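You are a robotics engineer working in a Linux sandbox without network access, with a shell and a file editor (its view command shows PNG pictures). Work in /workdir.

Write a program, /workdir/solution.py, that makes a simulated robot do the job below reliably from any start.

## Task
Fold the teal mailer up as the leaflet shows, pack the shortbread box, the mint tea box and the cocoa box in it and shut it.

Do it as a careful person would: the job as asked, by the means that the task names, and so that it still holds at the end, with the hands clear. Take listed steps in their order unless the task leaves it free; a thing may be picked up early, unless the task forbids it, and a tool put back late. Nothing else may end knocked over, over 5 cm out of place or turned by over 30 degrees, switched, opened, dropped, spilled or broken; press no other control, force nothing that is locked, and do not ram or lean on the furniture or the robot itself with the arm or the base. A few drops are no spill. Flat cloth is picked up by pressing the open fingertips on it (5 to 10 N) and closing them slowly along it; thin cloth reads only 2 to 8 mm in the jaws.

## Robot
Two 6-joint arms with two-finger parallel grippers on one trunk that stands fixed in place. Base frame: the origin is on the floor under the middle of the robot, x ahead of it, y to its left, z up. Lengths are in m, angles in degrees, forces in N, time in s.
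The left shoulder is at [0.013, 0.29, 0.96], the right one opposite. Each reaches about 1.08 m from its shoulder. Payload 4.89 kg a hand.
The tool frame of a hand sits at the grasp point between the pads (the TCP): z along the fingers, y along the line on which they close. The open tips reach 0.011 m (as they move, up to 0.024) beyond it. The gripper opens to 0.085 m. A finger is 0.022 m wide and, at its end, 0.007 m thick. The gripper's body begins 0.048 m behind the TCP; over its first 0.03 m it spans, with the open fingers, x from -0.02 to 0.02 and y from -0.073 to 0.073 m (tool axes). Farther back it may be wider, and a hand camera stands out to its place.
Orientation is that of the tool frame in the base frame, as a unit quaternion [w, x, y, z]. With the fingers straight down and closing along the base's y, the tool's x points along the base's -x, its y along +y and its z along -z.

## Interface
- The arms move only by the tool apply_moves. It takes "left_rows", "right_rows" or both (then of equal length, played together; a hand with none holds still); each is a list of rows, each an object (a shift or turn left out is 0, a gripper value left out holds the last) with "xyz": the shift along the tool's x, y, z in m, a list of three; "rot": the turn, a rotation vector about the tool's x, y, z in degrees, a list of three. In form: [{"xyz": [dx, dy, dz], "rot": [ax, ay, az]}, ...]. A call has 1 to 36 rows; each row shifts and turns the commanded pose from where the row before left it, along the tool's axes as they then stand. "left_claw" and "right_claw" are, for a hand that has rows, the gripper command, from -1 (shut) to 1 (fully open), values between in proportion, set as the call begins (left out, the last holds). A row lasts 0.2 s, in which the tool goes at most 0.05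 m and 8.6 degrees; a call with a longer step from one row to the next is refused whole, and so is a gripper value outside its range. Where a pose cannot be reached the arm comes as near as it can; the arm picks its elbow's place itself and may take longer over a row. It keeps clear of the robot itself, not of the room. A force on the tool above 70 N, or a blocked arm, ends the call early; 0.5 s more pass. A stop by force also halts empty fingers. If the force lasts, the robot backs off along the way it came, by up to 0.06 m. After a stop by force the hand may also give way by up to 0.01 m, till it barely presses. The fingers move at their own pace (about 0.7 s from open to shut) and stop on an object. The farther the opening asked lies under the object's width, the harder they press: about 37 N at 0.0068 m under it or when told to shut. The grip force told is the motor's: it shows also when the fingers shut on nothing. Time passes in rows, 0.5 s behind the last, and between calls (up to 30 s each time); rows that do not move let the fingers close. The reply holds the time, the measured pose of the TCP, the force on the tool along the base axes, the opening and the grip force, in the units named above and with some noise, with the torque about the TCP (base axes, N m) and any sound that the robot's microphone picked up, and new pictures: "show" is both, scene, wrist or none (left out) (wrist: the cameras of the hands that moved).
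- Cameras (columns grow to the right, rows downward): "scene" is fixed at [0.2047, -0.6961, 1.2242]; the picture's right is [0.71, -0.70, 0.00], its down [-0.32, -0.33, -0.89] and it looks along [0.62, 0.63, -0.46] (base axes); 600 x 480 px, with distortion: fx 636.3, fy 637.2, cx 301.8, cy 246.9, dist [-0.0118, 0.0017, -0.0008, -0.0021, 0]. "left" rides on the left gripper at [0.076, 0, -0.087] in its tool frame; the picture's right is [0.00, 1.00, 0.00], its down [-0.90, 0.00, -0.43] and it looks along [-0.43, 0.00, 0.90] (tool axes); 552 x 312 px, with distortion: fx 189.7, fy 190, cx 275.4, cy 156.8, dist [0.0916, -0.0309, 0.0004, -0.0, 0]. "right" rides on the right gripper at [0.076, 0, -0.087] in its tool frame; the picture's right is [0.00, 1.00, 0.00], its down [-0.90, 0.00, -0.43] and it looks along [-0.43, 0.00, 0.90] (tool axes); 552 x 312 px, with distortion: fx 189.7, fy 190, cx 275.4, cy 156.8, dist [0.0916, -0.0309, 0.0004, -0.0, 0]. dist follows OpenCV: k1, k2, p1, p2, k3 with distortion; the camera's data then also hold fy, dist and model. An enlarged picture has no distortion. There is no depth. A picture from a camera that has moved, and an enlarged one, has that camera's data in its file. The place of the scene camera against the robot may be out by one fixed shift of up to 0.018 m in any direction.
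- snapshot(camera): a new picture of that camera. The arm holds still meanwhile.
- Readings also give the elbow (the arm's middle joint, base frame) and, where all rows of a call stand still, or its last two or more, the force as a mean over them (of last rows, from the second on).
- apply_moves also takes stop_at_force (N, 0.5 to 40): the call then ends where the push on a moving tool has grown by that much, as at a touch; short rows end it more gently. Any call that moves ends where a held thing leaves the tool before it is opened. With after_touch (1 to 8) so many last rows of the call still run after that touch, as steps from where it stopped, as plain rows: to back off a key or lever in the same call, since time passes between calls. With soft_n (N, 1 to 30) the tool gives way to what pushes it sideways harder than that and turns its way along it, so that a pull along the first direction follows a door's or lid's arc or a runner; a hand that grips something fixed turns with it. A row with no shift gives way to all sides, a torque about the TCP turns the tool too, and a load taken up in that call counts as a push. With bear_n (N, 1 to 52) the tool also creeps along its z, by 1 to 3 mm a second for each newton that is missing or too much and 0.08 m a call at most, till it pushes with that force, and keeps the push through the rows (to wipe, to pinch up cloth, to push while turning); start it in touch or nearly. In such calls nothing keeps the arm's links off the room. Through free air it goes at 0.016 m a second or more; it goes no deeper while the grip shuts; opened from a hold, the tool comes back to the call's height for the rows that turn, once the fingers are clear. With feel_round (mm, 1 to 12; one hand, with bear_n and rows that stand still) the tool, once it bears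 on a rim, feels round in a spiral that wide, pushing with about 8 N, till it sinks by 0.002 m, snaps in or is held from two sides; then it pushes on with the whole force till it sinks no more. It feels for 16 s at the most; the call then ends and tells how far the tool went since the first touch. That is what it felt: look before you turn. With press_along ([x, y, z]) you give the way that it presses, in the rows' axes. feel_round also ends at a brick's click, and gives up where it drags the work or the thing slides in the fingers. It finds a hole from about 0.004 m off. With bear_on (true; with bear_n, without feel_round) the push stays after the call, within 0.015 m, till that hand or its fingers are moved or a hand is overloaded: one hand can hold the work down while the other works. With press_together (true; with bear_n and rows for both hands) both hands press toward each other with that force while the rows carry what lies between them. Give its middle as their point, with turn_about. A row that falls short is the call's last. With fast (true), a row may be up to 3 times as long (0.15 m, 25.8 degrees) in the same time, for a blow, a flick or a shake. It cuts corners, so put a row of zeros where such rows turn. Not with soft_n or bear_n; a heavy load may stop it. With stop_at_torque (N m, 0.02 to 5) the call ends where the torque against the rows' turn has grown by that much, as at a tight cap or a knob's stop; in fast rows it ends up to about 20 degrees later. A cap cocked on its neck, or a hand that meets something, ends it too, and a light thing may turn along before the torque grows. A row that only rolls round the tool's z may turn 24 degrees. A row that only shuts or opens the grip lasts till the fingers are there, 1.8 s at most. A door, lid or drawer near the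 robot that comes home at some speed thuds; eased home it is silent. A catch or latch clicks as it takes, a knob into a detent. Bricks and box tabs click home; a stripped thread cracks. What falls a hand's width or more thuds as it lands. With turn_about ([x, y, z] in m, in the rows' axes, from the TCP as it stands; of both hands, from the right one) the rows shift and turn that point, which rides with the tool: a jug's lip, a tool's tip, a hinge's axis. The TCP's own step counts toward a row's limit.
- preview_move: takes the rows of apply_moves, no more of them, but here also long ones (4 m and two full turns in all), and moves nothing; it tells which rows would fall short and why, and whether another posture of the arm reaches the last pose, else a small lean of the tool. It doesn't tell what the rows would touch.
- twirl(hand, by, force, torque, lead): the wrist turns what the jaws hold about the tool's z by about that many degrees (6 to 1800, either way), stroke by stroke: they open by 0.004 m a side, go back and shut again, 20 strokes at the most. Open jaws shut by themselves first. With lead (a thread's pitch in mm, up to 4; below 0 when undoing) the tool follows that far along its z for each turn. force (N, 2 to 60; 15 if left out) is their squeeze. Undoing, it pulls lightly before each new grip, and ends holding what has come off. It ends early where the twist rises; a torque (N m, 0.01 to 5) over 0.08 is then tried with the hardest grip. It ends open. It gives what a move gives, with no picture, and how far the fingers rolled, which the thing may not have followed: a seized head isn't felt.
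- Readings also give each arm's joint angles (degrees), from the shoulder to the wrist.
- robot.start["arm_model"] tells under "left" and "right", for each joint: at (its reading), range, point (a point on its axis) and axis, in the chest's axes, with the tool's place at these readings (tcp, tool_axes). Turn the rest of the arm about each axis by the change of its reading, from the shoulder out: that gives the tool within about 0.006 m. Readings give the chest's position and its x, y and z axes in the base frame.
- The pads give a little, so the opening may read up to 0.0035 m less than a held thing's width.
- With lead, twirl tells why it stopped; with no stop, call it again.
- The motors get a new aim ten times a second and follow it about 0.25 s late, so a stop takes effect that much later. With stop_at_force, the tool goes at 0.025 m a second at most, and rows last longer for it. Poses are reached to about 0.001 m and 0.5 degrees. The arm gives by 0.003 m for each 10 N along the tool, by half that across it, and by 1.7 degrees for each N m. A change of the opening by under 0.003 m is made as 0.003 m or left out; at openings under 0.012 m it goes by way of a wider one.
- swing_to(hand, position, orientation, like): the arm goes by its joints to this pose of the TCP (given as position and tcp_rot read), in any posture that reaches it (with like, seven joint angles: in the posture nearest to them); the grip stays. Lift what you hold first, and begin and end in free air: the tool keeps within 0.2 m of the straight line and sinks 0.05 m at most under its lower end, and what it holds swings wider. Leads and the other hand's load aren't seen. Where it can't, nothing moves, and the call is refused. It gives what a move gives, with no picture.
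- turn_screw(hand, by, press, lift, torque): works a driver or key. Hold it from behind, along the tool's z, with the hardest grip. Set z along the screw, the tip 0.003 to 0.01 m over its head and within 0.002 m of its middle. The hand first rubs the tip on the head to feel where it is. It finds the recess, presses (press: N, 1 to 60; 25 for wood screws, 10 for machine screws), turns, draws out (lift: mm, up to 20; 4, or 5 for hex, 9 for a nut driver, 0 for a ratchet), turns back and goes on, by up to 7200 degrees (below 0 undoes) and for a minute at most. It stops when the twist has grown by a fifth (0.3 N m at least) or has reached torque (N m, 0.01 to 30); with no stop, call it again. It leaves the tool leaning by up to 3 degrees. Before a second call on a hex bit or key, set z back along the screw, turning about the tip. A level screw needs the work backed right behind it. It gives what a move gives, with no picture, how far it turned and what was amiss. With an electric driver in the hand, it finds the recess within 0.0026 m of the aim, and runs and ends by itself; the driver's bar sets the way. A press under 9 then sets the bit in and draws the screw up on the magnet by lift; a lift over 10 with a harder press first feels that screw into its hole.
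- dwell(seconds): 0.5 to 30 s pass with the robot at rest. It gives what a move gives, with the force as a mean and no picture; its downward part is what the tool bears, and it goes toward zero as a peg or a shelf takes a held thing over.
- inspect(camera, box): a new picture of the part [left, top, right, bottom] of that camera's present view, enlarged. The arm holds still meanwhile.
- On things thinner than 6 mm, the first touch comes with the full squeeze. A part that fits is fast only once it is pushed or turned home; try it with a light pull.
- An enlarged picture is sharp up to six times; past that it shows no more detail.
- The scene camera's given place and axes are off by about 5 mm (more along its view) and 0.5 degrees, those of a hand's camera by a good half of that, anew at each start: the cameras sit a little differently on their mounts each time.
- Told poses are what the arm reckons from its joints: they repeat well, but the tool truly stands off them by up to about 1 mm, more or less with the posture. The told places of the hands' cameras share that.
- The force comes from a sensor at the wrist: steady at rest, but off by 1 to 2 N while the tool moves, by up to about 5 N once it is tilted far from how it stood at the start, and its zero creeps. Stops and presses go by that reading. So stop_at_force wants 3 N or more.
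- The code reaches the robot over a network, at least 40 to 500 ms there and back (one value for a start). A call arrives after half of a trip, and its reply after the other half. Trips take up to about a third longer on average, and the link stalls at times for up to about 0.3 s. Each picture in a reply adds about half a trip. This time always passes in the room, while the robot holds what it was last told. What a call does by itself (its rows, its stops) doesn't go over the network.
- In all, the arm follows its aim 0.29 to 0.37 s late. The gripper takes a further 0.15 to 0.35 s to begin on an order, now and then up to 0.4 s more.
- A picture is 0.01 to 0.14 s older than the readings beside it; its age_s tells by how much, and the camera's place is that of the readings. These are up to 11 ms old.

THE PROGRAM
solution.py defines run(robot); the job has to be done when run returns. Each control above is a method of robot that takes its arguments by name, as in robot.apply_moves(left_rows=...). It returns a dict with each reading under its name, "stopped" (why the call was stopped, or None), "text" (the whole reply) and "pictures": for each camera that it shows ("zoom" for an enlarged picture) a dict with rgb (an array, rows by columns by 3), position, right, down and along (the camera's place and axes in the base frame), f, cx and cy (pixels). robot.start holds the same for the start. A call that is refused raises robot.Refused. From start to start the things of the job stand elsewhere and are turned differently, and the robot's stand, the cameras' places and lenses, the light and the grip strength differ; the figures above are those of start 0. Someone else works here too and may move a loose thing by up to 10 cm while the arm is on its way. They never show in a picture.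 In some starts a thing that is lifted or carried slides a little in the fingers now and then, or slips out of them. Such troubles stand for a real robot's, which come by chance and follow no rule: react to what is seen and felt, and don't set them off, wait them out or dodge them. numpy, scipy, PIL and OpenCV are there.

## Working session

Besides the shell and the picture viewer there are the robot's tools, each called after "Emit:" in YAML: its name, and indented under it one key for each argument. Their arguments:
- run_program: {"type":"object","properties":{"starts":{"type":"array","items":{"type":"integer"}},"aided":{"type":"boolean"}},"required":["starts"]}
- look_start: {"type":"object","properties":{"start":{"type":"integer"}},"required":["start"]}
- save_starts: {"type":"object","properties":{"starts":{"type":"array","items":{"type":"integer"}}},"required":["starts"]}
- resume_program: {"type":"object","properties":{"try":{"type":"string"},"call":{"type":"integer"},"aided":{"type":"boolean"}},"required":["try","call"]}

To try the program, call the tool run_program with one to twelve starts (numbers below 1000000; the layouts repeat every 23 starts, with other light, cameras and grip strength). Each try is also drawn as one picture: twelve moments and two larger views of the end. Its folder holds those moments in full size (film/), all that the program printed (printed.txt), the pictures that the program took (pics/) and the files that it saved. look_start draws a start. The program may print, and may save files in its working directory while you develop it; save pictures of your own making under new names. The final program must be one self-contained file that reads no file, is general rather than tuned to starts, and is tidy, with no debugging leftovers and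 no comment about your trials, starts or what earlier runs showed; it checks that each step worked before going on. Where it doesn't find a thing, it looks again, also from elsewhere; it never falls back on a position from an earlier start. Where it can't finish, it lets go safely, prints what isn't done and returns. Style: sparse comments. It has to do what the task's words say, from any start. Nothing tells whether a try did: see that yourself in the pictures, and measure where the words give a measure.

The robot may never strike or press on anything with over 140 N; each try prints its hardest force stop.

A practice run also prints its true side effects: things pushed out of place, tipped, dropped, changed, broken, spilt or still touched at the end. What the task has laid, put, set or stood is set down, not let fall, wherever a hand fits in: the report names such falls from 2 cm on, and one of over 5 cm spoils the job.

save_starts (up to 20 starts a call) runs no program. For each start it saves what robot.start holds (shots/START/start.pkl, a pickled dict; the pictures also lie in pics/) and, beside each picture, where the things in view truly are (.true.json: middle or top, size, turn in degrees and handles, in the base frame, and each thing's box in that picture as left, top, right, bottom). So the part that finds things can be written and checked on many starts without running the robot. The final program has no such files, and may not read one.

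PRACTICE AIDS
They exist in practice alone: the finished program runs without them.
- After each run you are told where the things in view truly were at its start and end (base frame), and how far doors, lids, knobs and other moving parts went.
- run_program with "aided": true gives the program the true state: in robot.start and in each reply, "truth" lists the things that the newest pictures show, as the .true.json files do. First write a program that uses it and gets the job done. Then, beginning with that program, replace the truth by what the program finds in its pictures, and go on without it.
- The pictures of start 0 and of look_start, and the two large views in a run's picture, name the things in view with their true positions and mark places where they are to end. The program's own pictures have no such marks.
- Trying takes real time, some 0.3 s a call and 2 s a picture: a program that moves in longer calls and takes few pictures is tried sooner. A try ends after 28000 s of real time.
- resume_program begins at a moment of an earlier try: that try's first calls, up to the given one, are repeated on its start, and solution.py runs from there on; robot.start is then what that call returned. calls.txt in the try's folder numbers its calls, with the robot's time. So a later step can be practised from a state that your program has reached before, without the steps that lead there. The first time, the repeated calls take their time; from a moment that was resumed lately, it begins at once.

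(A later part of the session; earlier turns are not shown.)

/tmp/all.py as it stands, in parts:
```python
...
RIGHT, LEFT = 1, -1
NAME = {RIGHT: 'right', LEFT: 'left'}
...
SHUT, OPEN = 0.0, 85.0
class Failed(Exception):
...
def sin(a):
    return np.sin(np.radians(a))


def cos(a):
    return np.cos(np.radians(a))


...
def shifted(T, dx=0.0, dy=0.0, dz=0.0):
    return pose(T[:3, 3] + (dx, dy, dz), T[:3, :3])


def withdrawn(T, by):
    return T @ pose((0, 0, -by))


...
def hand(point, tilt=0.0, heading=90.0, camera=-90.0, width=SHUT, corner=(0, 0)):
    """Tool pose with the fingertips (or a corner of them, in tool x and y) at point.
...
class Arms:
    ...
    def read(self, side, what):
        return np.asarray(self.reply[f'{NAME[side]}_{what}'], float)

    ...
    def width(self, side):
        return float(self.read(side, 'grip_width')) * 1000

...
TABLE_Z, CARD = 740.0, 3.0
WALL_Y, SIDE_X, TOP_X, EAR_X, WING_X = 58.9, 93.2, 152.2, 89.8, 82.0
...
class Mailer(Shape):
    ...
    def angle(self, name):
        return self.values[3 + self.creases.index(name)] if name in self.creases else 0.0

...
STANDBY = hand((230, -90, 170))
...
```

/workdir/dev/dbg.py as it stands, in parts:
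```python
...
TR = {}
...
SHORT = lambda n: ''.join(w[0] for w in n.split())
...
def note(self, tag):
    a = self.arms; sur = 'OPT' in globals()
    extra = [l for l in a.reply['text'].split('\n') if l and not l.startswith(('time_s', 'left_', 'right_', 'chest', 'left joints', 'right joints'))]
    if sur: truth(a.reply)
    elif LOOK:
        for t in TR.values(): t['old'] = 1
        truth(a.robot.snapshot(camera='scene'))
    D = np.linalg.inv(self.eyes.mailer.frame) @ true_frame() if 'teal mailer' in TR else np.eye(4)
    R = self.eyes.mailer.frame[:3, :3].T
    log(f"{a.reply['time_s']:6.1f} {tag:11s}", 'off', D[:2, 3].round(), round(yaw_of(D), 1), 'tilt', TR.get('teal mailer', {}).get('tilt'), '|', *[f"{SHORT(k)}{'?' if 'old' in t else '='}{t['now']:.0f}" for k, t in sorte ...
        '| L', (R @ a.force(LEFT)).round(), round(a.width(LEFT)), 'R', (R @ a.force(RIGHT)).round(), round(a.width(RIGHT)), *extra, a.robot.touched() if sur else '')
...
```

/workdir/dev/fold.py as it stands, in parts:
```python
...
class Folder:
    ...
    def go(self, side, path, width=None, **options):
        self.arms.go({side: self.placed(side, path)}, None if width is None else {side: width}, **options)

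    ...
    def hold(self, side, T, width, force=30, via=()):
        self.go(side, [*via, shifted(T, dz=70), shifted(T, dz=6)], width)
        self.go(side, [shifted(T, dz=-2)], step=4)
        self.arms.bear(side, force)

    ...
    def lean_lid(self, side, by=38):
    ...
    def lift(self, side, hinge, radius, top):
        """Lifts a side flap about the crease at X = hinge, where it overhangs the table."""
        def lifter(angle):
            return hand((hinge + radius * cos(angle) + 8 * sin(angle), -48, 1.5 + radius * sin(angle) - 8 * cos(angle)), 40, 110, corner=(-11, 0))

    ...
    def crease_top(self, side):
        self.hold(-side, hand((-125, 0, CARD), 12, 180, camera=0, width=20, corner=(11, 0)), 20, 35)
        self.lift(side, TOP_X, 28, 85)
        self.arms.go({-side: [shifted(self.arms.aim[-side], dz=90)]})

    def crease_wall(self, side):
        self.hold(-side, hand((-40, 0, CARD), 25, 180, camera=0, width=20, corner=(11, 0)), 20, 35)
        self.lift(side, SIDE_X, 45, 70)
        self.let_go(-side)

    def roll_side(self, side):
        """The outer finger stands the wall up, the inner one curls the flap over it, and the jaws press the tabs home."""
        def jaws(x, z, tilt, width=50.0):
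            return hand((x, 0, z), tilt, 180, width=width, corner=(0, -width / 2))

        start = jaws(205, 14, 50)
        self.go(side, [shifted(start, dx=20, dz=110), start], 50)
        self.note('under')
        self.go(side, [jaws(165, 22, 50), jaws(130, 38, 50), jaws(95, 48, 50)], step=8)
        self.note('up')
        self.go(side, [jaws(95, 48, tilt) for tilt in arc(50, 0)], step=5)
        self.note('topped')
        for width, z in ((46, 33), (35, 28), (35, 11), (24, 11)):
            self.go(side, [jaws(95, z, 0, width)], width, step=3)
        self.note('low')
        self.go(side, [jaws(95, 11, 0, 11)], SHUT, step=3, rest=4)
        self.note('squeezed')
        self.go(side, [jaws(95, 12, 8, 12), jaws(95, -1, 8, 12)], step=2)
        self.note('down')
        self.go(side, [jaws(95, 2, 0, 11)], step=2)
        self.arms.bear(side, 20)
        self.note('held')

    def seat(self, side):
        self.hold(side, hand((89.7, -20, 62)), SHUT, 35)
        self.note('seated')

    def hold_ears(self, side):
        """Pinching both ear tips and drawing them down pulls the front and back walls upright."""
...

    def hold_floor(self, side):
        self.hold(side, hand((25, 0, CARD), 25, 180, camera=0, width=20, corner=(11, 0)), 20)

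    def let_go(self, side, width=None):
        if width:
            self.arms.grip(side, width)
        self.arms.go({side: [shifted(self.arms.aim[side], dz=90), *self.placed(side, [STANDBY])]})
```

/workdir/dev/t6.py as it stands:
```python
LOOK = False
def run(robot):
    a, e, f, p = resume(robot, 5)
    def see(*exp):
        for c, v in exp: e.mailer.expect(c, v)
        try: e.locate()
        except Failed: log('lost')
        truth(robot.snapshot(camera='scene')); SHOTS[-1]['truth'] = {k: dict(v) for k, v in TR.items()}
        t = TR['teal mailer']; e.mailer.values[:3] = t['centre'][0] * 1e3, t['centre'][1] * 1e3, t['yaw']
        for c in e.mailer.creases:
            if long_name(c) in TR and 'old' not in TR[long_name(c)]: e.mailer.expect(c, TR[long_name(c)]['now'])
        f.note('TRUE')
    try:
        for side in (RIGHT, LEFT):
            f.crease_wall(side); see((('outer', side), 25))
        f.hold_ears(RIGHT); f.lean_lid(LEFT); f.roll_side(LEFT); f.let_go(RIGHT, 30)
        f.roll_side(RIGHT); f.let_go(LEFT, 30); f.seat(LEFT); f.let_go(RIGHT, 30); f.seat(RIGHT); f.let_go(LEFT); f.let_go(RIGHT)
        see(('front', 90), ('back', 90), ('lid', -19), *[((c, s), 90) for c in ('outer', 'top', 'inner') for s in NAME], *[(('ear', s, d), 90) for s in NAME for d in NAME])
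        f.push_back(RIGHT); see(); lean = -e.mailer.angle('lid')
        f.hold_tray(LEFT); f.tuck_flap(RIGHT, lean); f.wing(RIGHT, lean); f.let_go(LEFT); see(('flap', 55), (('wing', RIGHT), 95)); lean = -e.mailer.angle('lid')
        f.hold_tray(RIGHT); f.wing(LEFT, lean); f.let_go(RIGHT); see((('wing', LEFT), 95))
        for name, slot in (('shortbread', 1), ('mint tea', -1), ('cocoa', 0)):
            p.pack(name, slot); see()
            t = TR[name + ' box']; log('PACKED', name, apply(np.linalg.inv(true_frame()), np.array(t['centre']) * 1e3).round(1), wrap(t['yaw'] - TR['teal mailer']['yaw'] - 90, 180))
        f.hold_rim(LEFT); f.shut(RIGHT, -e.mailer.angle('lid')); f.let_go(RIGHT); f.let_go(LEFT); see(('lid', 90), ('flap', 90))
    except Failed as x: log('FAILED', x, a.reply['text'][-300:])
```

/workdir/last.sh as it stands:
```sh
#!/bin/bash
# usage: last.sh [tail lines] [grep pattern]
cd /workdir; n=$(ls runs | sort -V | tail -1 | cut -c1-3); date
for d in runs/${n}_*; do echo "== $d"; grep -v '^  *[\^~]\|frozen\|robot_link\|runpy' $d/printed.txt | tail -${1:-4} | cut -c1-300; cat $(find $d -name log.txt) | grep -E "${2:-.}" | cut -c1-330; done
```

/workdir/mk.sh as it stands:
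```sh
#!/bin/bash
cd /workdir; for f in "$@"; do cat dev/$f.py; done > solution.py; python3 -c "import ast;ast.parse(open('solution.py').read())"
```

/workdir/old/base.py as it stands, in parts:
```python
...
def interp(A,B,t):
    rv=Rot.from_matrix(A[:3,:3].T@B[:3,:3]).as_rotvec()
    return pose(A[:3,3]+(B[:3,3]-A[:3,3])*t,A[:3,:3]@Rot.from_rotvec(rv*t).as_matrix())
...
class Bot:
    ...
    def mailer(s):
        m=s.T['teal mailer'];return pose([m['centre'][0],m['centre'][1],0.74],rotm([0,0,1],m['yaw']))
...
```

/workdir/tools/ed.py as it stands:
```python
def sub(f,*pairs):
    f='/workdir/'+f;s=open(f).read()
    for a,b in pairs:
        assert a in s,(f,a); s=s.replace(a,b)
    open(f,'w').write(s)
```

View /workdir/v/m.png

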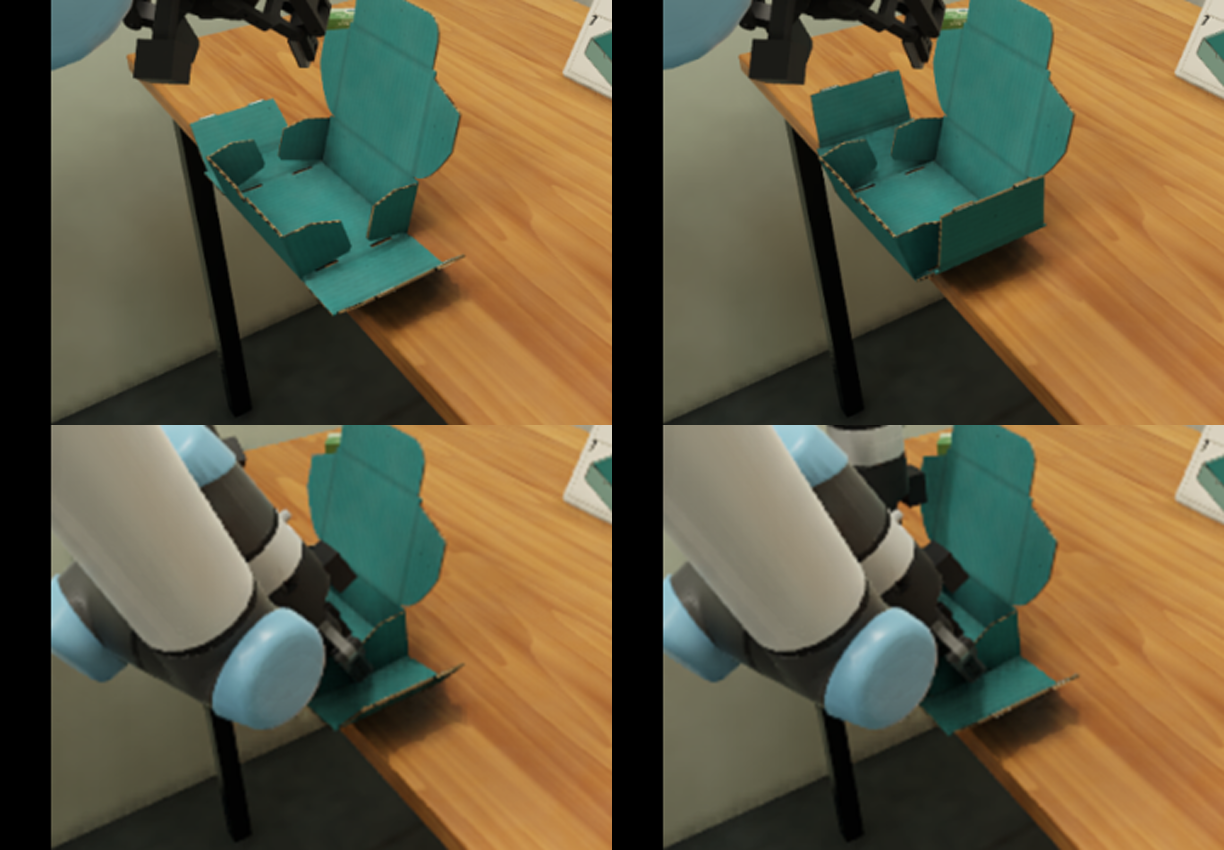

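```bash
cd /workdir && python3 - <<'E'
import sys;sys.path[:0]=['tools']
from ed import sub
sub('dev/fold.py',("""        self.hold(-side, hand((-40, 0, CARD), 25, 180, camera=0, width=20, corner=(11, 0)), 20, 35)
        self.lift(side, SIDE_X, 45, 70)
        self.let_go(-side)
""","""        self.hold_floor(-side, 40)
        self.lift(side, SIDE_X, 45, 70)
"""),("""    def hold_floor(self, side):
        self.hold(side, hand((25, 0, CARD), 25, 180, camera=0, width=20, corner=(11, 0)), 20)""","""    def hold_floor(self, side, force=30):
        self.hold(side, hand((25, 0, CARD), 25, 180, camera=0, width=20, corner=(11, 0)), 20, force)"""))
s=open('dev/t6.py').read()
a=s.index("        for side in (RIGHT, LEFT):");b=s.index("        f.push_back")
s=s[:a]+"""        def rolled(s): return *[((c, s), 90) for c in ('outer', 'top', 'inner')], *[(('ear', s, d), 90) for d in NAME]
        f.crease_wall(LEFT); f.let_go(RIGHT); see((('outer', LEFT), 38))
        f.hold_ears(RIGHT); f.lean_lid(LEFT); f.roll_side(LEFT)
        if a.width(LEFT) < 6: raise Failed('roll')
        f.let_go(LEFT, 30); f.seat(LEFT); f.let_go(LEFT); f.let_go(RIGHT, 30)
        see(('front', 90), ('back', 90), ('lid', -19), *rolled(LEFT))
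        f.crease_wall(RIGHT); f.roll_side(RIGHT)
        if a.width(RIGHT) < 6: raise Failed('roll')
        f.let_go(RIGHT, 30); f.seat(RIGHT); f.let_go(RIGHT); f.let_go(LEFT)
        see(*rolled(RIGHT))
"""+s[b:]
open('dev/t6.py','w').write(s)
sub('dev/dbg.py',("*[f\"{SHORT(k)}{'?' if 'old' in t else '='}{t['now']:.0f}\" for k, t in sorted(TR.items()) if abs(t.get('now', 0)) > 1.5 and not (HIDE and SHORT(k) in HIDE)]","*[f\"{SHORT(k)}={t['now']:.0f}\" for k, t in sorted(TR.items()) if abs(t.get('now', 0)) > 1.5 and 'old' not in t and (LOOK or tag == 'TRUE') and not (HIDE and SHORT(k) in HIDE)]"))
E
./mk.sh core shape see eyes port fold shut dbg cal t6
```

```text
(no output)
```

Emit:
resume_program:
  try: "031_start5"
  call: 150
  aided: true

```text
start 5: the program ran to its end; ended at 538 s after 95 calls; force stops 0; side effects: tea mailer is still touched; picture: runs/034_start5/film.png
truly, at the start (base frame, m): teal mailer middle [0.777, -0.161, 0.741], turned -2.0 degrees; shortbread box middle [0.935, -0.372, 0.755], turned -171.0 degrees; teal mailer inside top [0.777, -0.157, 0.743], turned -2.0 degrees; mint tea box middle [0.88, 0.201, 0.758], turned 144.0 degrees; cocoa box middle [0.797, -0.382, 0.757], turned -166.0 degrees; teal mailer left lid wing middle [0.679, 0.019, 0.741], turned to 0.0 degrees (shut 90.0, open 0.0); teal mailer left front ear middle [0.659, -0.245, 0.741], turned to -0.0 degrees (shut 90.0, open 0.0); teal mailer left back ear middle [0.664, -0.07, 0.741], turned to 0.0 degrees (shut 90.0, open 0.0); teal mailer tuck flap middle [0.785, 0.097, 0.741], turned to -0.0 degrees (shut 90.0, open 0.0); teal mailer lid middle [0.783, 0.014, 0.741], turned to -0.0 degrees (shut 90.0, open 0.0); teal mailer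 left inner wall middle [0.589, -0.155, 0.741], turned to -0.0 degrees (shut 90.0, open 0.0); teal mailer left wall top middle [0.621, -0.156, 0.741], turned to -0.0 degrees (shut 90.0, open 0.0); teal mailer left outer wall middle [0.654, -0.157, 0.741], turned to -0.0 degrees (shut 90.0, open 0.0)
truly, at the end (base frame, m): teal mailer middle [0.66, -0.041, 0.741], turned -88.0 degrees; shortbread box middle [0.889, -0.579, 0.755], turned -171.0 degrees; teal mailer inside top [0.664, -0.041, 0.743], turned -88.0 degrees; mint tea box middle [0.883, 0.379, 0.758], turned 144.0 degrees; cocoa box middle [0.803, -0.459, 0.757], turned -167.0 degrees; teal mailer front wall middle [0.596, -0.044, 0.77], turned to 79.4 degrees (shut 90.0, open 0.0); teal mailer left front ear middle [0.618, 0.051, 0.774], turned to 80.9 degrees (shut 90.0, open 0.0); teal mailer left outer wall middle [0.656, 0.074, 0.761], turned to 41.9 degrees (shut 90.0, open 0.0); teal mailer left inner wall middle [0.656, 0.072, 0.803], turned to 66.5 degrees (shut 90.0, open 0.0); teal mailer left back ear middle [0.701, 0.054, 0.777], turned to 81.4 degrees (shut 90.0, open 0.0); teal mailer back wall middle [0.729, -0.039, 0.769], turned to 70.5 degrees (shut 90.0, open 0.0); teal mailer left wall top middle [0.656, 0.096, 0.784], turned to 40.7 degrees (shut 90.0, open 0.0); teal mailer right lid wing middle [0.778, -0.141, 0.844], turned to 0.1 degrees (shut 90.0, open 0.0); teal mailer lid middle [0.774, -0.038, 0.843], turned to -18.0 degrees (shut 90.0, open 0.0); teal mailer right front ear middle [0.625, -0.136, 0.774], turned to 81.9 degrees (shut 90.0, open 0.0); teal mailer right inner wall middle [0.664, -0.147, 0.807], turned to 67.5 degrees (shut 90.0, open 0.0)
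truly, parts that move: teal mailer left lid wing turns from 90 (shut) to 0 (open) degrees: 0 at the start, 0 to 0 on the way, 0 at the end; teal mailer left front ear turns from 90 (shut) to 0 (open) degrees: -0 at the start, -0 to 89.7 on the way, 80.9 at the end; teal mailer left back ear turns from 90 (shut) to 0 (open) degrees: 0 at the start, 0 to 89.7 on the way, 81.4 at the end; teal mailer tuck flap turns from 90 (shut) to 0 (open) degrees: -0 at the start, -0 to 1.3 on the way, 1.2 at the end; teal mailer lid turns from 90 (shut) to 0 (open) degrees: -0 at the start, -38.4 to 0.9 on the way, -18 at the end; teal mailer left inner wall turns from 90 (shut) to 0 (open) degrees: -0 at the start, -0 to 114 on the way, 66.5 at the end; teal mailer left wall top turns from 90 (shut) to 0 (open) degrees: -0 at the start, -0 to 69 on the way, 40.7 at the end; teal mailer left outer wall turns from 90 (shut) to 0 (open) degrees: -0 at the start, -0 to 90.2 on the way, 41.9 at the end
```

```bash
cd /workdir && ./last.sh 3 | cut -c1-230
```

```text
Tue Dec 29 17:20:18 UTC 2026
== runs/034_start5
 349.1 lift over   off [-0.  0.] -0.0 tilt 0 | | L [-1. -2. -0.] 0 R [ 1. -4. 39.] 22 
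 353.6 lift        off [-0.  0.] -0.0 tilt 0 | | L [1. 0. 1.] 0 R [ 1. -4. 40.] 22 
 361.4 locate      [603.6, -41.0, -89.5] err [-0.4, 0.0, -0.5] bw=71 l=3/1? fw=76/75 rbe=82/81? rfe=82/82 lbe=83/82 lfe=82/81 rwt=42 lwt=41/40 row=-0 low=40/40 0.88
 361.4 TRUE        off [0. 0.] -0.0 tilt 0 | fw=75 lbe=82 lfe=81 low=40 lwt=40 rfe=82 | L [1. 0. 0.] 85 R [ 0.  1. -1.] 85 
 367.1 pinched     off [0. 0.] -0.0 tilt 0 | | L [0. 1. 1.] 85 R [-0. -1. -0.] 3 
 371.1 ears held   off [0. 0.] -0.0 tilt 0 | | L [0. 1. 0.] 85 R [-5. -3. 16.] 3 
 379.7 lid back    off [0. 0.] -0.0 tilt 0 | | L [ 2. -0.  4.] 0 R [-3. -3. 25.] 3 
 381.5 lid         off [0. 0.] -0.0 tilt 0 | | L [0. 0. 2.] 0 R [-3. -2. 25.] 3 
 384.5 under       off [0. 0.] -0.0 tilt 0 | | L [-0.  2. -1.] 50 R [-4. -2. 25.] 3 
 388.5 up          off [0. 0.] -0.0 tilt 0 | | L [-2.  2. -1.] 50 R [-3. -2. 24.] 3 
 391.5 topped      off [0. 0.] -0.0 tilt 0 | | L [-4.  2.  4.] 52 R [-4. -2. 24.] 3 
 401.7 low         off [0. 0.] -0.0 tilt 0 | | L [-2. -0.  1.] 23 R [-2. -1. 26.] 3 
 403.9 squeezed    off [0. 0.] -0.0 tilt 0 | | L [-2.  1.  0.] 9 R [-1. -1. 24.] 3 
 406.5 down        off [0. 0.] -0.0 tilt 0 | | L [ 1. -3. 24.] 13 R [-2.  1. 23.] 3 
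 410.2 held        off [0. 0.] -0.0 tilt 0 | | L [-6. -6. 19.] 9 R [-2.  1. 24.] 3 
 419.3 seated      off [0. 0.] -0.0 tilt 0 | | L [-2. -8. 34.] 0 R [-3.  2. 24.] 3 
 429.3 locate      [608.7, -40.6, -88.3] err [0.7, 0.4, -0.3] bw=71 l=-16/1? fw=90/79 rbe=81/81 rfe=82/82 lbe=90/82 lfe=90/81 rwt=41 lwt=90/41 row=-0 low=90/50 liw=90/66 0.78
 429.3 TRUE        off [-0.  0.] 0.0 tilt 0 | fw=79 lbe=82 lfe=81 liw=66 low=50 lwt=41 rbe=81 rfe=82 | L [-0.  0.  1.] 85 R [ 0.  0. -1.] 85 
 445.1 lift over   off [-0.  0.] 0.0 tilt 0 | | L [-3. -3. 39.] 22 R [ 1. -1. -3.] 0 
 449.6 lift        off [-0.  0.] 0.0 tilt 0 | | L [-3. -3. 39.] 22 R [-1.  0. -1.] 0 
 452.6 under       off [-0.  0.] 0.0 tilt 0 | | L [-3. -3. 39.] 22 R [-1.  1. -2.] 50 
 456.7 up          off [-0.  0.] 0.0 tilt 0 | | L [-3. -3. 39.] 22 R [ 2.  2. -3.] 50 
 459.7 topped      off [-0.  0.] 0.0 tilt 0 | | L [-3. -3. 39.] 22 R [-0. -1.  5.] 51 
 467.0 low         off [-0.  0.] 0.0 tilt 0 | | L [ 6. -2. 39.] 21 R [-28.   2.  14.] 61 
 471.4 squeezed    off [-0.  0.] 0.0 tilt 0 | | L [ 7. -2. 39.] 21 R [-8. -4.  9.] 53 stopped in row 7 (right hand): the held thing left the tool; the commanded pose is now the measured one 
 478.1 down        off [-0.  0.] 0.0 tilt 0 | | L [ 6. -3. 40.] 21 R [-7. -2.  6.] 57 stopped in row 16 (right hand): the held thing left the tool; the commanded pose is now the measured one 
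 484.3 held        off [-0.  0.] 0.0 tilt 0 | | L [ 7. -1. 39.] 21 R [ 2. -6. 16.] 44 
 496.1 seated      off [-0.  0.] 0.0 tilt 0 | | L [ 2.  0. 38.] 21 R [-3. -9. 34.] 0 
 505.3 locate      [610.9, -44.1, -87.6] err [0.9, -1.1, 0.4] bw=73 l=-15/1? fw=79/79 rbe=89/81? rfe=90/82 lbe=82/82? lfe=81/81 rwt=89/35 lwt=40/41 row=53/51 low=50/50 liw=66/66 riw=90/68 0.72
 505.3 TRUE        off [-0. -0.] 0.0 tilt 0 | fw=79 lfe=81 liw=66 low=50 lwt=41 rfe=82 riw=68 row=51 rwt=35 | L [-0.  1.  0.] 85 R [-0.  0. -1.] 85 
 517.6 locate      [660.6, -41.4, -87.9] err [1.6, -0.4, 0.1] bw=69 l=-16/1? fw=76/80 rbe=89/81 rfe=82/82 lbe=82/81 lfe=81/81 rwt=32/35 lwt=40/40 row=51/50 low=50/50 liw=66/66 riw=69/68 0.9
 517.6 TRUE        off [-0. -0.] 0.0 tilt 0 | fw=80 lbe=81 lfe=81 liw=66 low=50 lwt=40 rbe=81 rfe=82 riw=68 row=50 rwt=35 | L [-1.  1.  0.] 85 R [ 0.  0. -2.] 85 
 532.1 flap forked off [-0. -0.] 0.0 tilt 0 | | L [-1. -5. 29.] 21 R [-1.  1. -3.] 18 
FAILED stopped in row 22 (right hand): the arm was blocked (forearm on something outside); the commanded pose is now the measured one ition: [-0.0005, -0.0, 0.9598]
chest axes: [[1.0, 0.0, 0.0005], [0.0, 1.0, -0.0003], [-0.0005, 0.0003, 1.0]]
hardest press of base, trunk or arm so far: 33 N
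stops so far: 1
stopped in row 22 (right hand): the arm was blocked (forearm on something outside); the commanded pose is now the measured one
```

View /workdir/runs/034_start5/film.png

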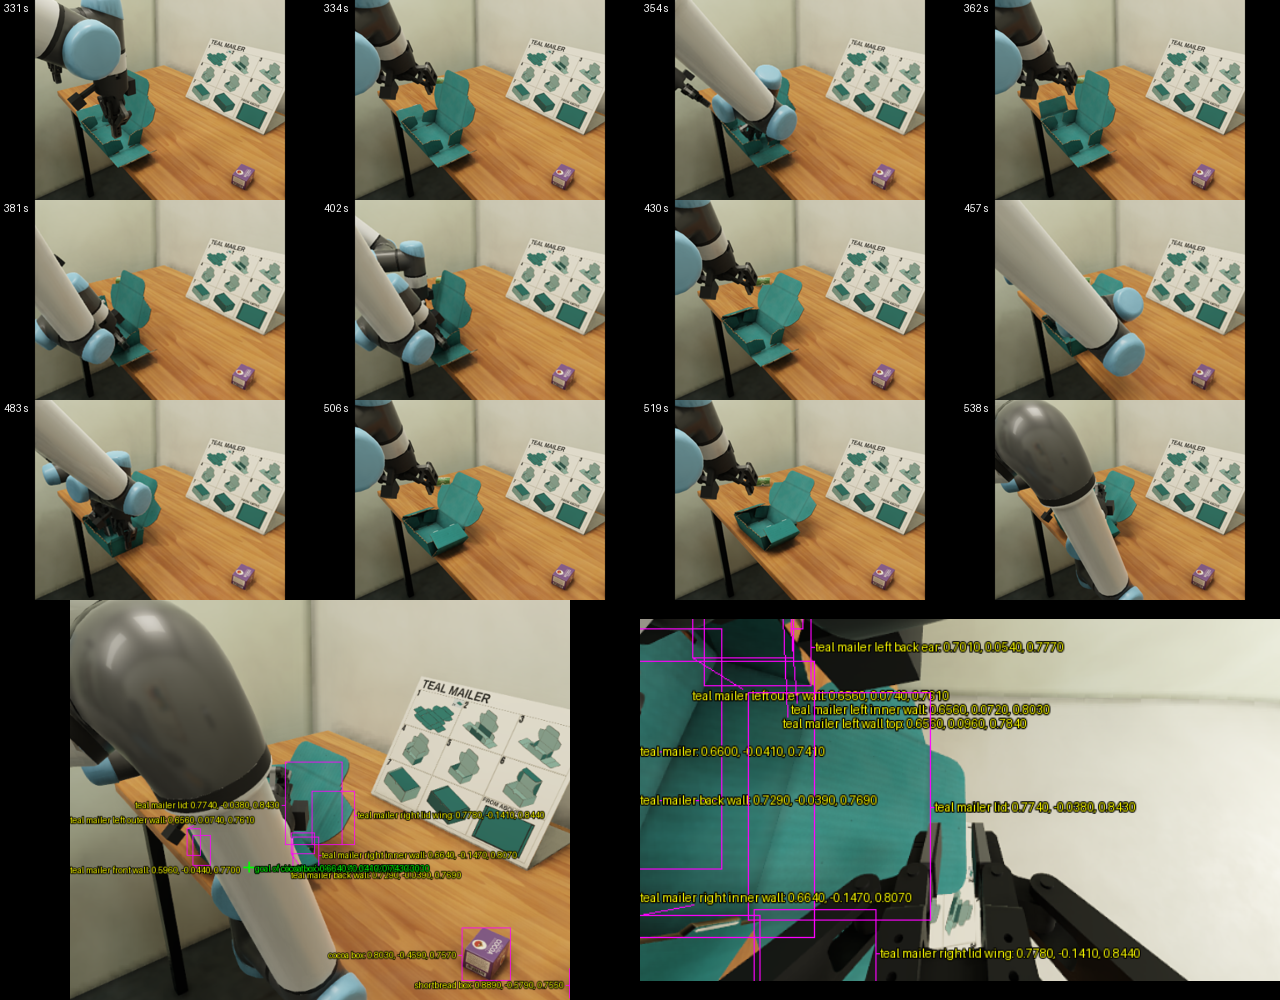

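```bash
cd /workdir && python3 - <<'E'
import sys;sys.path[:0]=['tools']
from ed import sub
sub('dev/fold.py',("""        self.hold(-side, hand((-125, 0, CARD), 12, 180, camera=0, width=20, corner=(11, 0)), 20, 35)
        self.lift(side, TOP_X, 28, 85)
        self.arms.go({-side: [shifted(self.arms.aim[-side], dz=90)]})
""","""        T = hand((-116, 0, CARD), 28, 180, camera=0, corner=(11, 0))
        self.hold(-side, T, SHUT, 45, via=[shifted(T, dx=-25, dz=90), shifted(T, dx=-25, dz=8)])
        self.lift(side, TOP_X, 24, 132)
        self.go(-side, [shifted(T, dz=8), withdrawn(T, 20), shifted(withdrawn(T, 20), dz=80), STANDBY])
"""),("""self.go(side, [*via, shifted(T, dz=70), shifted(T, dz=6)], width)""","""self.go(side, [*(via or [shifted(T, dz=70)]), shifted(T, dz=6)], width)"""),
("""1.5 + radius * sin(angle) - 8 * cos(angle)), 40, 110, corner=(-11, 0))""","""1.5 + radius * sin(angle) - 8 * cos(angle)), 40, np.interp(angle, [70, 130], [110, 130]), corner=(-11, 0))"""),
("""        self.go(side, [jaws(95, 11, 0, 11)], SHUT, step=3, rest=4)
""","""        for width in (14, 10.5):
            self.go(side, [jaws(95, 11, 0, width)], width, step=3, rest=4)
            self.note('closing')
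        self.go(side, [jaws(95, 11, 0, 11)], SHUT, step=3, rest=4)
"""))
s=open('dev/t6.py').read()
s=s.replace("LOOK = False","LOOK = True; HIDE = ['lbe','lfe','rbe','rfe','tf']").replace("        f.crease_wall(LEFT);","        for side in (RIGHT, LEFT): f.crease_top(side)\n        see(*[(('top', s), 65) for s in NAME])\n        f.crease_wall(LEFT);")
s=s.replace("        f.crease_wall(RIGHT);","        if e.mailer.angle(('outer', LEFT)) < 80: raise Failed('open')\n        f.crease_wall(RIGHT);").replace("        f.push_back","        return\n        f.push_back")
open('dev/t6.py','w').write(s)
E
./mk.sh core shape see eyes port fold shut dbg cal t6
```

```text
(no output)
```

Emit:
resume_program:
  try: "031_start5"
  call: 150
  aided: true

```text
start 5: the program ran to its end; ended at 479 s after 76 calls; force stops 0; side effects: tea mailer is still touched; tea mailer right front ear is still touched; tea mailer left front ear is still touched; tea mailer right back ear is still touched; tea mailer left back ear is still touched; tea mailer right side is still touched; picture: runs/035_start5/film.png
truly, at the start (base frame, m): teal mailer middle [0.777, -0.161, 0.741], turned -2.0 degrees; shortbread box middle [0.935, -0.372, 0.755], turned -171.0 degrees; teal mailer inside top [0.777, -0.157, 0.743], turned -2.0 degrees; mint tea box middle [0.88, 0.201, 0.758], turned 144.0 degrees; cocoa box middle [0.797, -0.382, 0.757], turned -166.0 degrees; teal mailer left lid wing middle [0.679, 0.019, 0.741], turned to 0.0 degrees (shut 90.0, open 0.0); teal mailer left front ear middle [0.659, -0.245, 0.741], turned to -0.0 degrees (shut 90.0, open 0.0); teal mailer left back ear middle [0.664, -0.07, 0.741], turned to 0.0 degrees (shut 90.0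, open 0.0); teal mailer tuck flap middle [0.785, 0.097, 0.741], turned to -0.0 degrees (shut 90.0, open 0.0); teal mailer lid middle [0.783, 0.014, 0.741], turned to -0.0 degrees (shut 90.0, open 0.0); teal mailer left inner wall middle [0.589, -0.155, 0.741], turned to -0.0 degrees (shut 90.0, open 0.0); teal mailer left wall top middle [0.621, -0.156, 0.741], turned to -0.0 degrees (shut 90.0, open 0.0); teal mailer left outer wall middle [0.654, -0.157, 0.741], turned to -0.0 degrees (shut 90.0, open 0.0)
truly, at the end (base frame, m): teal mailer middle [0.609, -0.042, 0.741], turned -89.0 degrees; shortbread box middle [0.889, -0.579, 0.755], turned -171.0 degrees; teal mailer inside top [0.613, -0.042, 0.743], turned -89.0 degrees; mint tea box middle [0.883, 0.379, 0.758], turned 144.0 degrees; cocoa box middle [0.803, -0.459, 0.757], turned -167.0 degrees; teal mailer right front ear middle [0.579, -0.134, 0.769], turned to 87.7 degrees (shut 90.0, open 0.0); teal mailer left front ear middle [0.576, 0.046, 0.769], turned to 92.5 degrees (shut 90.0, open 0.0); teal mailer left back ear middle [0.639, 0.047, 0.769], turned to 92.4 degrees (shut 90.0, open 0.0); teal mailer right back ear middle [0.643, -0.133, 0.769], turned to 87.6 degrees (shut 90.0, open 0.0); teal mailer right outer wall middle [0.611, -0.165, 0.741], turned to -0.0 degrees (shut 90.0, open 0.0); teal mailer left inner wall middle [0.607, 0.079, 0.749], turned to 72.6 degrees (shut 90.0, open 0.0); teal mailer left outer wall middle [0.607, 0.081, 0.741], turned to -0.0 degrees (shut 90.0, open 0.0); teal mailer right wall top middle [0.612, -0.196, 0.745], turned to 63.1 degrees (shut 90.0, open 0.0); teal mailer left wall top middle [0.606, 0.109, 0.745], turned to 104.7 degrees (shut 90.0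, open 0.0); teal mailer right inner wall middle [0.612, -0.21, 0.774], turned to 1.3 degrees (shut 90.0, open 0.0); teal mailer front wall middle [0.551, -0.043, 0.771], turned to 92.1 degrees (shut 90.0, open 0.0)
truly, parts that move: teal mailer left lid wing turns from 90 (shut) to 0 (open) degrees: 0 at the start, 0 to 0 on the way, 0 at the end; teal mailer left front ear turns from 90 (shut) to 0 (open) degrees: -0 at the start, -0 to 121.3 on the way, 92.5 at the end; teal mailer left back ear turns from 90 (shut) to 0 (open) degrees: 0 at the start, 0 to 112.8 on the way, 92.4 at the end; teal mailer tuck flap turns from 90 (shut) to 0 (open) degrees: -0 at the start, -0 to 1.3 on the way, 1.3 at the end; teal mailer lid turns from 90 (shut) to 0 (open) degrees: -0 at the start, -38.7 to 0.9 on the way, -18.4 at the end; teal mailer left inner wall turns from 90 (shut) to 0 (open) degrees: -0 at the start, -0 to 74.4 on the way, 72.6 at the end; teal mailer left wall top turns from 90 (shut) to 0 (open) degrees: -0 at the start, -0 to 156.7 on the way, 104.7 at the end; teal mailer left outer wall turns from 90 (shut) to 0 (open) degrees: -0 at the start, -0.8 to 75.6 on the way, -0 at the end
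```

```bash
cd /workdir && ./last.sh 3 | cut -c1-200 | grep -v "^chest\|joints allow\|elbow"
```

```text
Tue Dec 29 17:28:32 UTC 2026
== runs/035_start5
 351.7 lift over   off [-3.  0.] -0.0 tilt 0 | bw=73 fw=76 riw=8 rwt=114 | L [ -6. -10.  46.] 0 R [ 2. -2. -0.] 0 
 356.6 lift        off [-3.  0.] -0.0 tilt 0 | bw=72 fw=76 rwt=64 | L [-6. -9. 46.] 0 R [-1.  0. -2.] 0 
 378.5 lift over   off [-6.  2.] -0.0 tilt 0 | bw=72 fw=76 liw=7 lwt=121 | L [-6. -0.  2.] 0 R [  3. -10.  45.] 0 
 383.4 lift        off [-6.  2.] -0.0 tilt 0 | bw=72 fw=76 lwt=68 | L [0. 0. 2.] 0 R [  3. -10.  45.] 0 
 391.2 locate      [604.7, -43.9, -88.8] err [-0.3, 0.1, 0.2] bw=69/72? l=3/0 fw=67/75 rbe=82/81 rfe=83/82 lbe=83/82 lfe=83/81 rwt=64/64? lwt=70/68? row=0/-0? low=-0/-0? 0.94
 391.2 TRUE        off [0. 0.] -0.0 tilt 0 | fw=75 | L [0. 1. 1.] 85 R [ 0.  0. -2.] 85 
 407.9 lift over   off [0. 1.] -0.0 tilt 0 | bw=72 fw=75 low=76 lwt=68 | L [-1.  1.  1.] 0 R [ 1. -7. 39.] 22 
 411.8 lift        off [0. 1.] -0.0 tilt 0 | bw=72 fw=75 lwt=68 rwt=63 | L [1. 1. 1.] 0 R [ 1. -7. 39.] 22 
 419.4 locate      [605.3, -43.9, -89.0] err [-0.7, 0.1, -0.0] bw=69/72? l=3/0? fw=67/75 rbe=82/81? rfe=82/82 lbe=83/82 lfe=81/81 rwt=64/63? lwt=69/68 row=0/0? low=40/40 0.86
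 419.4 TRUE        off [-0.  0.] -0.0 tilt 0 | fw=75 low=40 lwt=68 | L [0. 2. 0.] 85 R [ 0.  0. -2.] 85 
 425.4 pinched     off [-2.  0.] -0.0 tilt 0 | bw=72 fw=75 rwt=63 | L [0. 2. 0.] 85 R [-0. -0.  0.] 3 
 429.7 ears held   off [-3.  2.] -0.0 tilt 1 | bw=91 fw=91 rwt=63 | L [1. 1. 0.] 85 R [-3. -4. 19.] 3 
 438.5 lid back    off [-2.  3.] -0.0 tilt 0 | bw=92 fw=92 l=-38 rwt=63 | L [-0. -1.  3.] 0 R [-3. -3. 24.] 4 
 441.5 lid         off [-2.  3.] -0.0 tilt 1 | bw=92 fw=92 l=-18 rwt=63 | L [1. 1. 2.] 0 R [-4. -3. 23.] 3 
 445.6 under       off [-2.  3.] -0.0 tilt 0 | bw=92 fw=92 low=6 lwt=68 rwt=63 | L [-1.  2. -1.] 50 R [ 0. -3. 26.] 3 
 449.9 up          off [-2.  3.] -0.0 tilt 0 | liw=7 low=19 lwt=130 rwt=63 | L [-4.  3.  1.] 50 R [-3. -1. 25.] 3 
 454.1 topped      off [-2.  3.] -0.0 tilt 0 | fw=92 liw=6 low=12 lwt=134 rwt=63 | L [-0.  2.  2.] 50 R [-3. -0. 26.] 3 
 460.8 low         off [-2.  3.] -0.0 tilt 0 | fw=92 liw=16 lwt=156 rwt=63 | L [ 1. -0.  4.] 25 R [-3. -0. 26.] 3 
 463.1 closing     off [-2.  3.] -0.0 tilt 0 | fw=92 liw=29 lwt=144 rwt=63 | L [9. 3. 4.] 15 R [-3. -0. 24.] 3 
 465.2 closing     off [-2.  3.] -0.0 tilt 0 | fw=92 liw=55 lwt=120 rwt=63 | L [5. 1. 6.] 11 R [-4. -1. 25.] 3 
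 472.0 squeezed    off [-2.  3.] -0.0 tilt 0 | fw=92 liw=72 lwt=104 rwt=63 | L [1. 1. 6.] 3 R [-4. -0. 25.] 3 
 474.9 down        off [-2.  3.] -0.0 tilt 0 | fw=92 liw=74 lwt=103 rwt=63 | L [ 4. -4. 30.] 7 R [-4.  1. 25.] 3 
 478.2 held        off [-2.  3.] -0.0 tilt 0 | fw=92 liw=73 lwt=105 rwt=63 | L [ 0. -2. 20.] 4 R [-4.  1. 24.] 3 
FAILED roll _grasp_force: 24.3
right_joint angles: [18.4, 37.6, 0.0, 120.4, 185.6, 98.4, 15.5]
```

View /workdir/runs/035_start5/film.png

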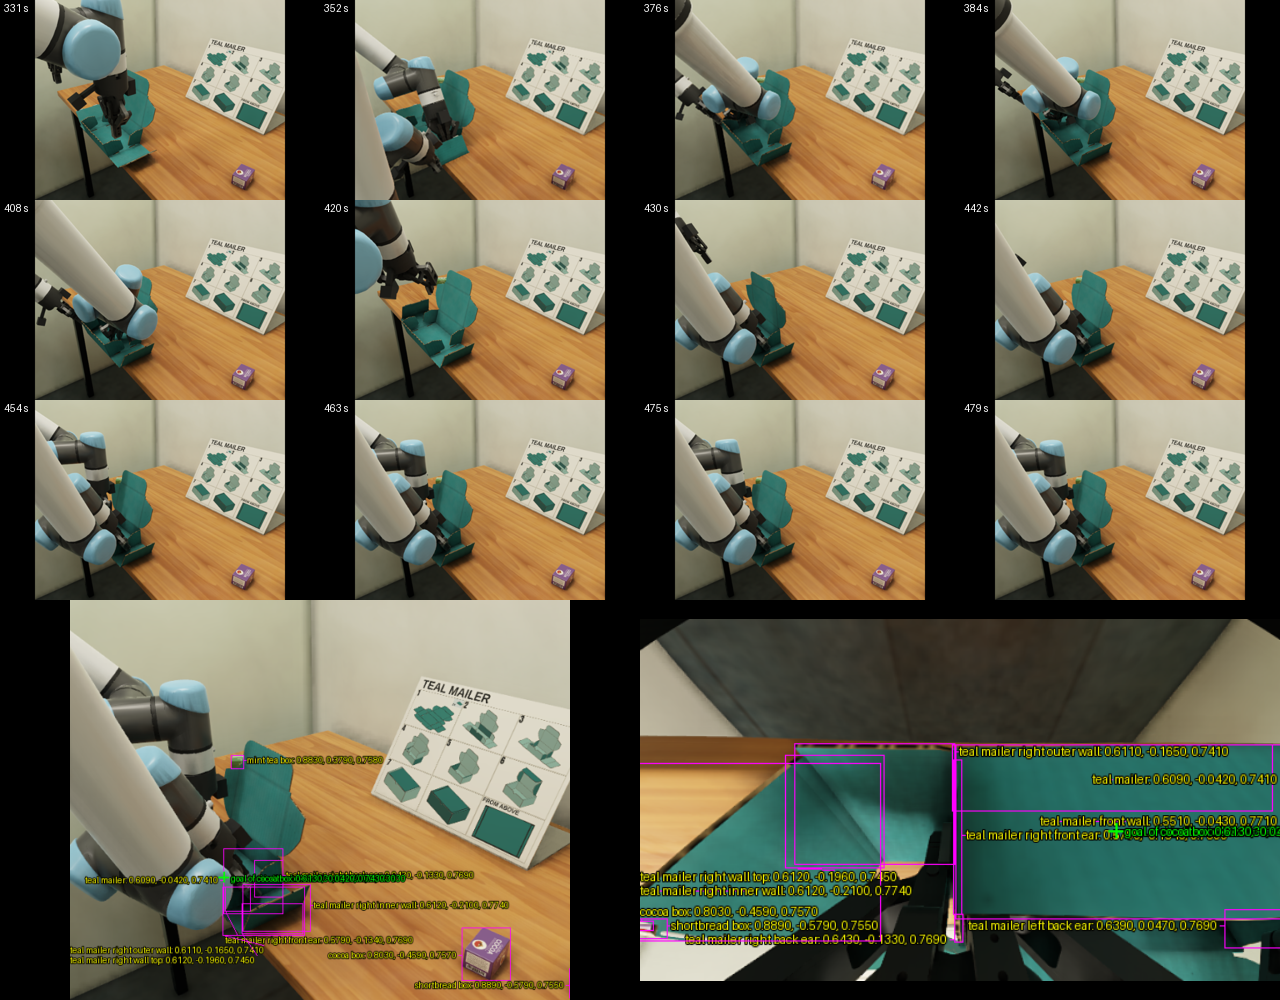

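```bash
cd /workdir && grep -hE "ear over|ear  |front over|front  |back over|back  " runs/024_start19/log.txt runs/023_start19/log.txt | cut -c1-200 | head -20; cut -d' ' -f1-3 runs/031_start5/calls.txt | sed -n '60,152p' | awk '{printf "%s:%s:%s ", $1,$2,substr($3,1,5)}'; echo; grep -E "TRUE" runs/031_start5/log.txt | cut -c1-20 | tr '\n' ' '
```

```text
  82.8 back over   off [ 0. -3.] -1.0 tilt 0 | bw=135 tf?2 | L [-2.  1. 36.] 86 R [-1.  6.  0.] 0 
  91.9 back        off [ 0. -6.] -1.0 tilt 0 | bw=76 tf?2 | L [0. 2. 0.] 85 R [-0. -0. -1.] 0 
 117.3 front over  off [-0.  2.] 1.0 tilt 0 | bw=76 fw=135 lfe=-2 rfe=-2 tf?2 | L [-2. -3. 30.] 47 R [-0. -5.  3.] 0 
 123.1 front       off [-0.  2.] 1.0 tilt 0 | bw=76 fw=80 rfe?-2 tf?2 | L [-2. -3. 30.] 47 R [-1.  0. -0.] 0 
 148.7 ear over    off [ 0. -0.] 0.0 tilt 0 | bw=76 fw=77 rfe=146 tf?2 | L [-3. -3. 28.] 20 R [ 1.  1. -0.] 0 
 153.1 ear         off [ 0. -0.] 0.0 tilt 0 | bw=76 fw=76 rfe=83 tf?2 | L [-4. -3. 28.] 20 R [ 1. -1. -1.] 0 
 162.6 ear over    off [ 0. -0.] 0.0 tilt 0 | bw=74 fw=76 rbe=147 rfe=83 tf?2 | L [-3. -3. 29.] 20 R [ 1. -3. -0.] 0 
 166.9 ear         off [ 0. -0.] 0.0 tilt 0 | bw=73 fw=76 rbe=84 rfe=83 tf?2 | L [-3. -3. 29.] 20 R [ 0. -1. -1.] 0 
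 197.1 ear over    off [1. 0.] 0.0 tilt 0 | bw=73 fw=77 lfe=147 rbe=84 rfe=83 tf?2 | L [-2.  1. -0.] 0 R [-1. -5. 31.] 21 
 201.4 ear         off [1. 0.] 0.0 tilt 0 | bw=73 fw=76 lfe=85 rbe=84 rfe=83 tf?2 | L [-0.  1. -1.] 0 R [-0. -5. 31.] 21 
 212.5 ear over    off [1. 0.] 0.0 tilt 0 | bw=72 fw=76 lbe=142 lfe=85 rbe=84 rfe=83 tf?2 | L [-2.  0.  1.] 0 R [ 1. -4. 29.] 21 
 216.8 ear         off [1. 0.] 0.0 tilt 0 | bw=72 fw=76 lbe=82 lfe=85 rbe=84 rfe=83 tf?2 | L [-0.  0.  0.] 0 R [ 1. -3. 28.] 21 
 312.2 lid back    off [-1.  2.] -1.0 tilt 0 | bw=92 fw=92 lbe?82 lfe?85 lwt?42 l=-39 rbe=88 rfe=88 rwt=40 | L [-0. -1.  3.] 0 R [-1. -4. 25.] 3 
60:110.5:s 61:112.8:s 62:115.8:s 63:117.4:s 64:119.0:s 65:122.5:s 66:124.3:s 67:126.5:s 68:132.1:s 69:137.1:s 70:144.8:s 71:147.4:s 72:152.7:s 73:155.3:s 74:155.4:s 75:155.7:s 76:156.1:s 77:158.8:s 78:160.0:s 79:162.5:s 80:165.3:s 81:172.0:s 82:179.6:s 83:184.7:s 84:185.8:s 85:187.9:s 86:190.5:s 87:190.7:s 88:191.0:s 89:191.3:s 90:193.8:s 91:195.1:s 92:197.0:s 93:200.2:s 94:204.1:s 95:206.3:s 96:209.7:s 97:211.9:s 98:215.7:s 99:217.9:s 100:221.5:s 101:223.7:s 102:224.8:s 103:228.1:s 104:230.7:s 105:230.8:s 106:231.1:s 107:231.5:s 108:235.0:s 109:236.2:s 110:238.0:s 111:242.1:s 112:245.9:s 113:248.1:s 114:251.5:s 115:253.8:s 116:258.5:s 117:260.6:s 118:264.1:s 119:266.3:s 120:267.5:s 121:270.7:s 122:274.2:s 123:274.4:s 124:274.6:s 125:275.1:s 126:278.0:s 127:279.3:s 128:281.1:s 129:283.9:s 130:288.6:s 131:291.2:s 132:295.1:s 133:296.2:s 134:297.2:s 135:300.6:s 136:303.2:s 137:303.4:s 138:303.7:s 139:304.1:s 140:307.0:s 141:308.2:s 142:310.0:s 143:312.8:s 144:317.6:s 145:320.3:s 146:325.0:s 147:326.1:s 148:327.2:s 149:331.3:s 150:333.9:s 151:334.1:s 152:334.4:s 
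 109.7 TRUE        o  155.3 TRUE        o  190.5 TRUE        o  230.7 TRUE        o  274.2 TRUE        o  303.2 TRUE        o  333.9 TRUE        o  470.5 TRUE        o  483.6 TRUE        o 
```

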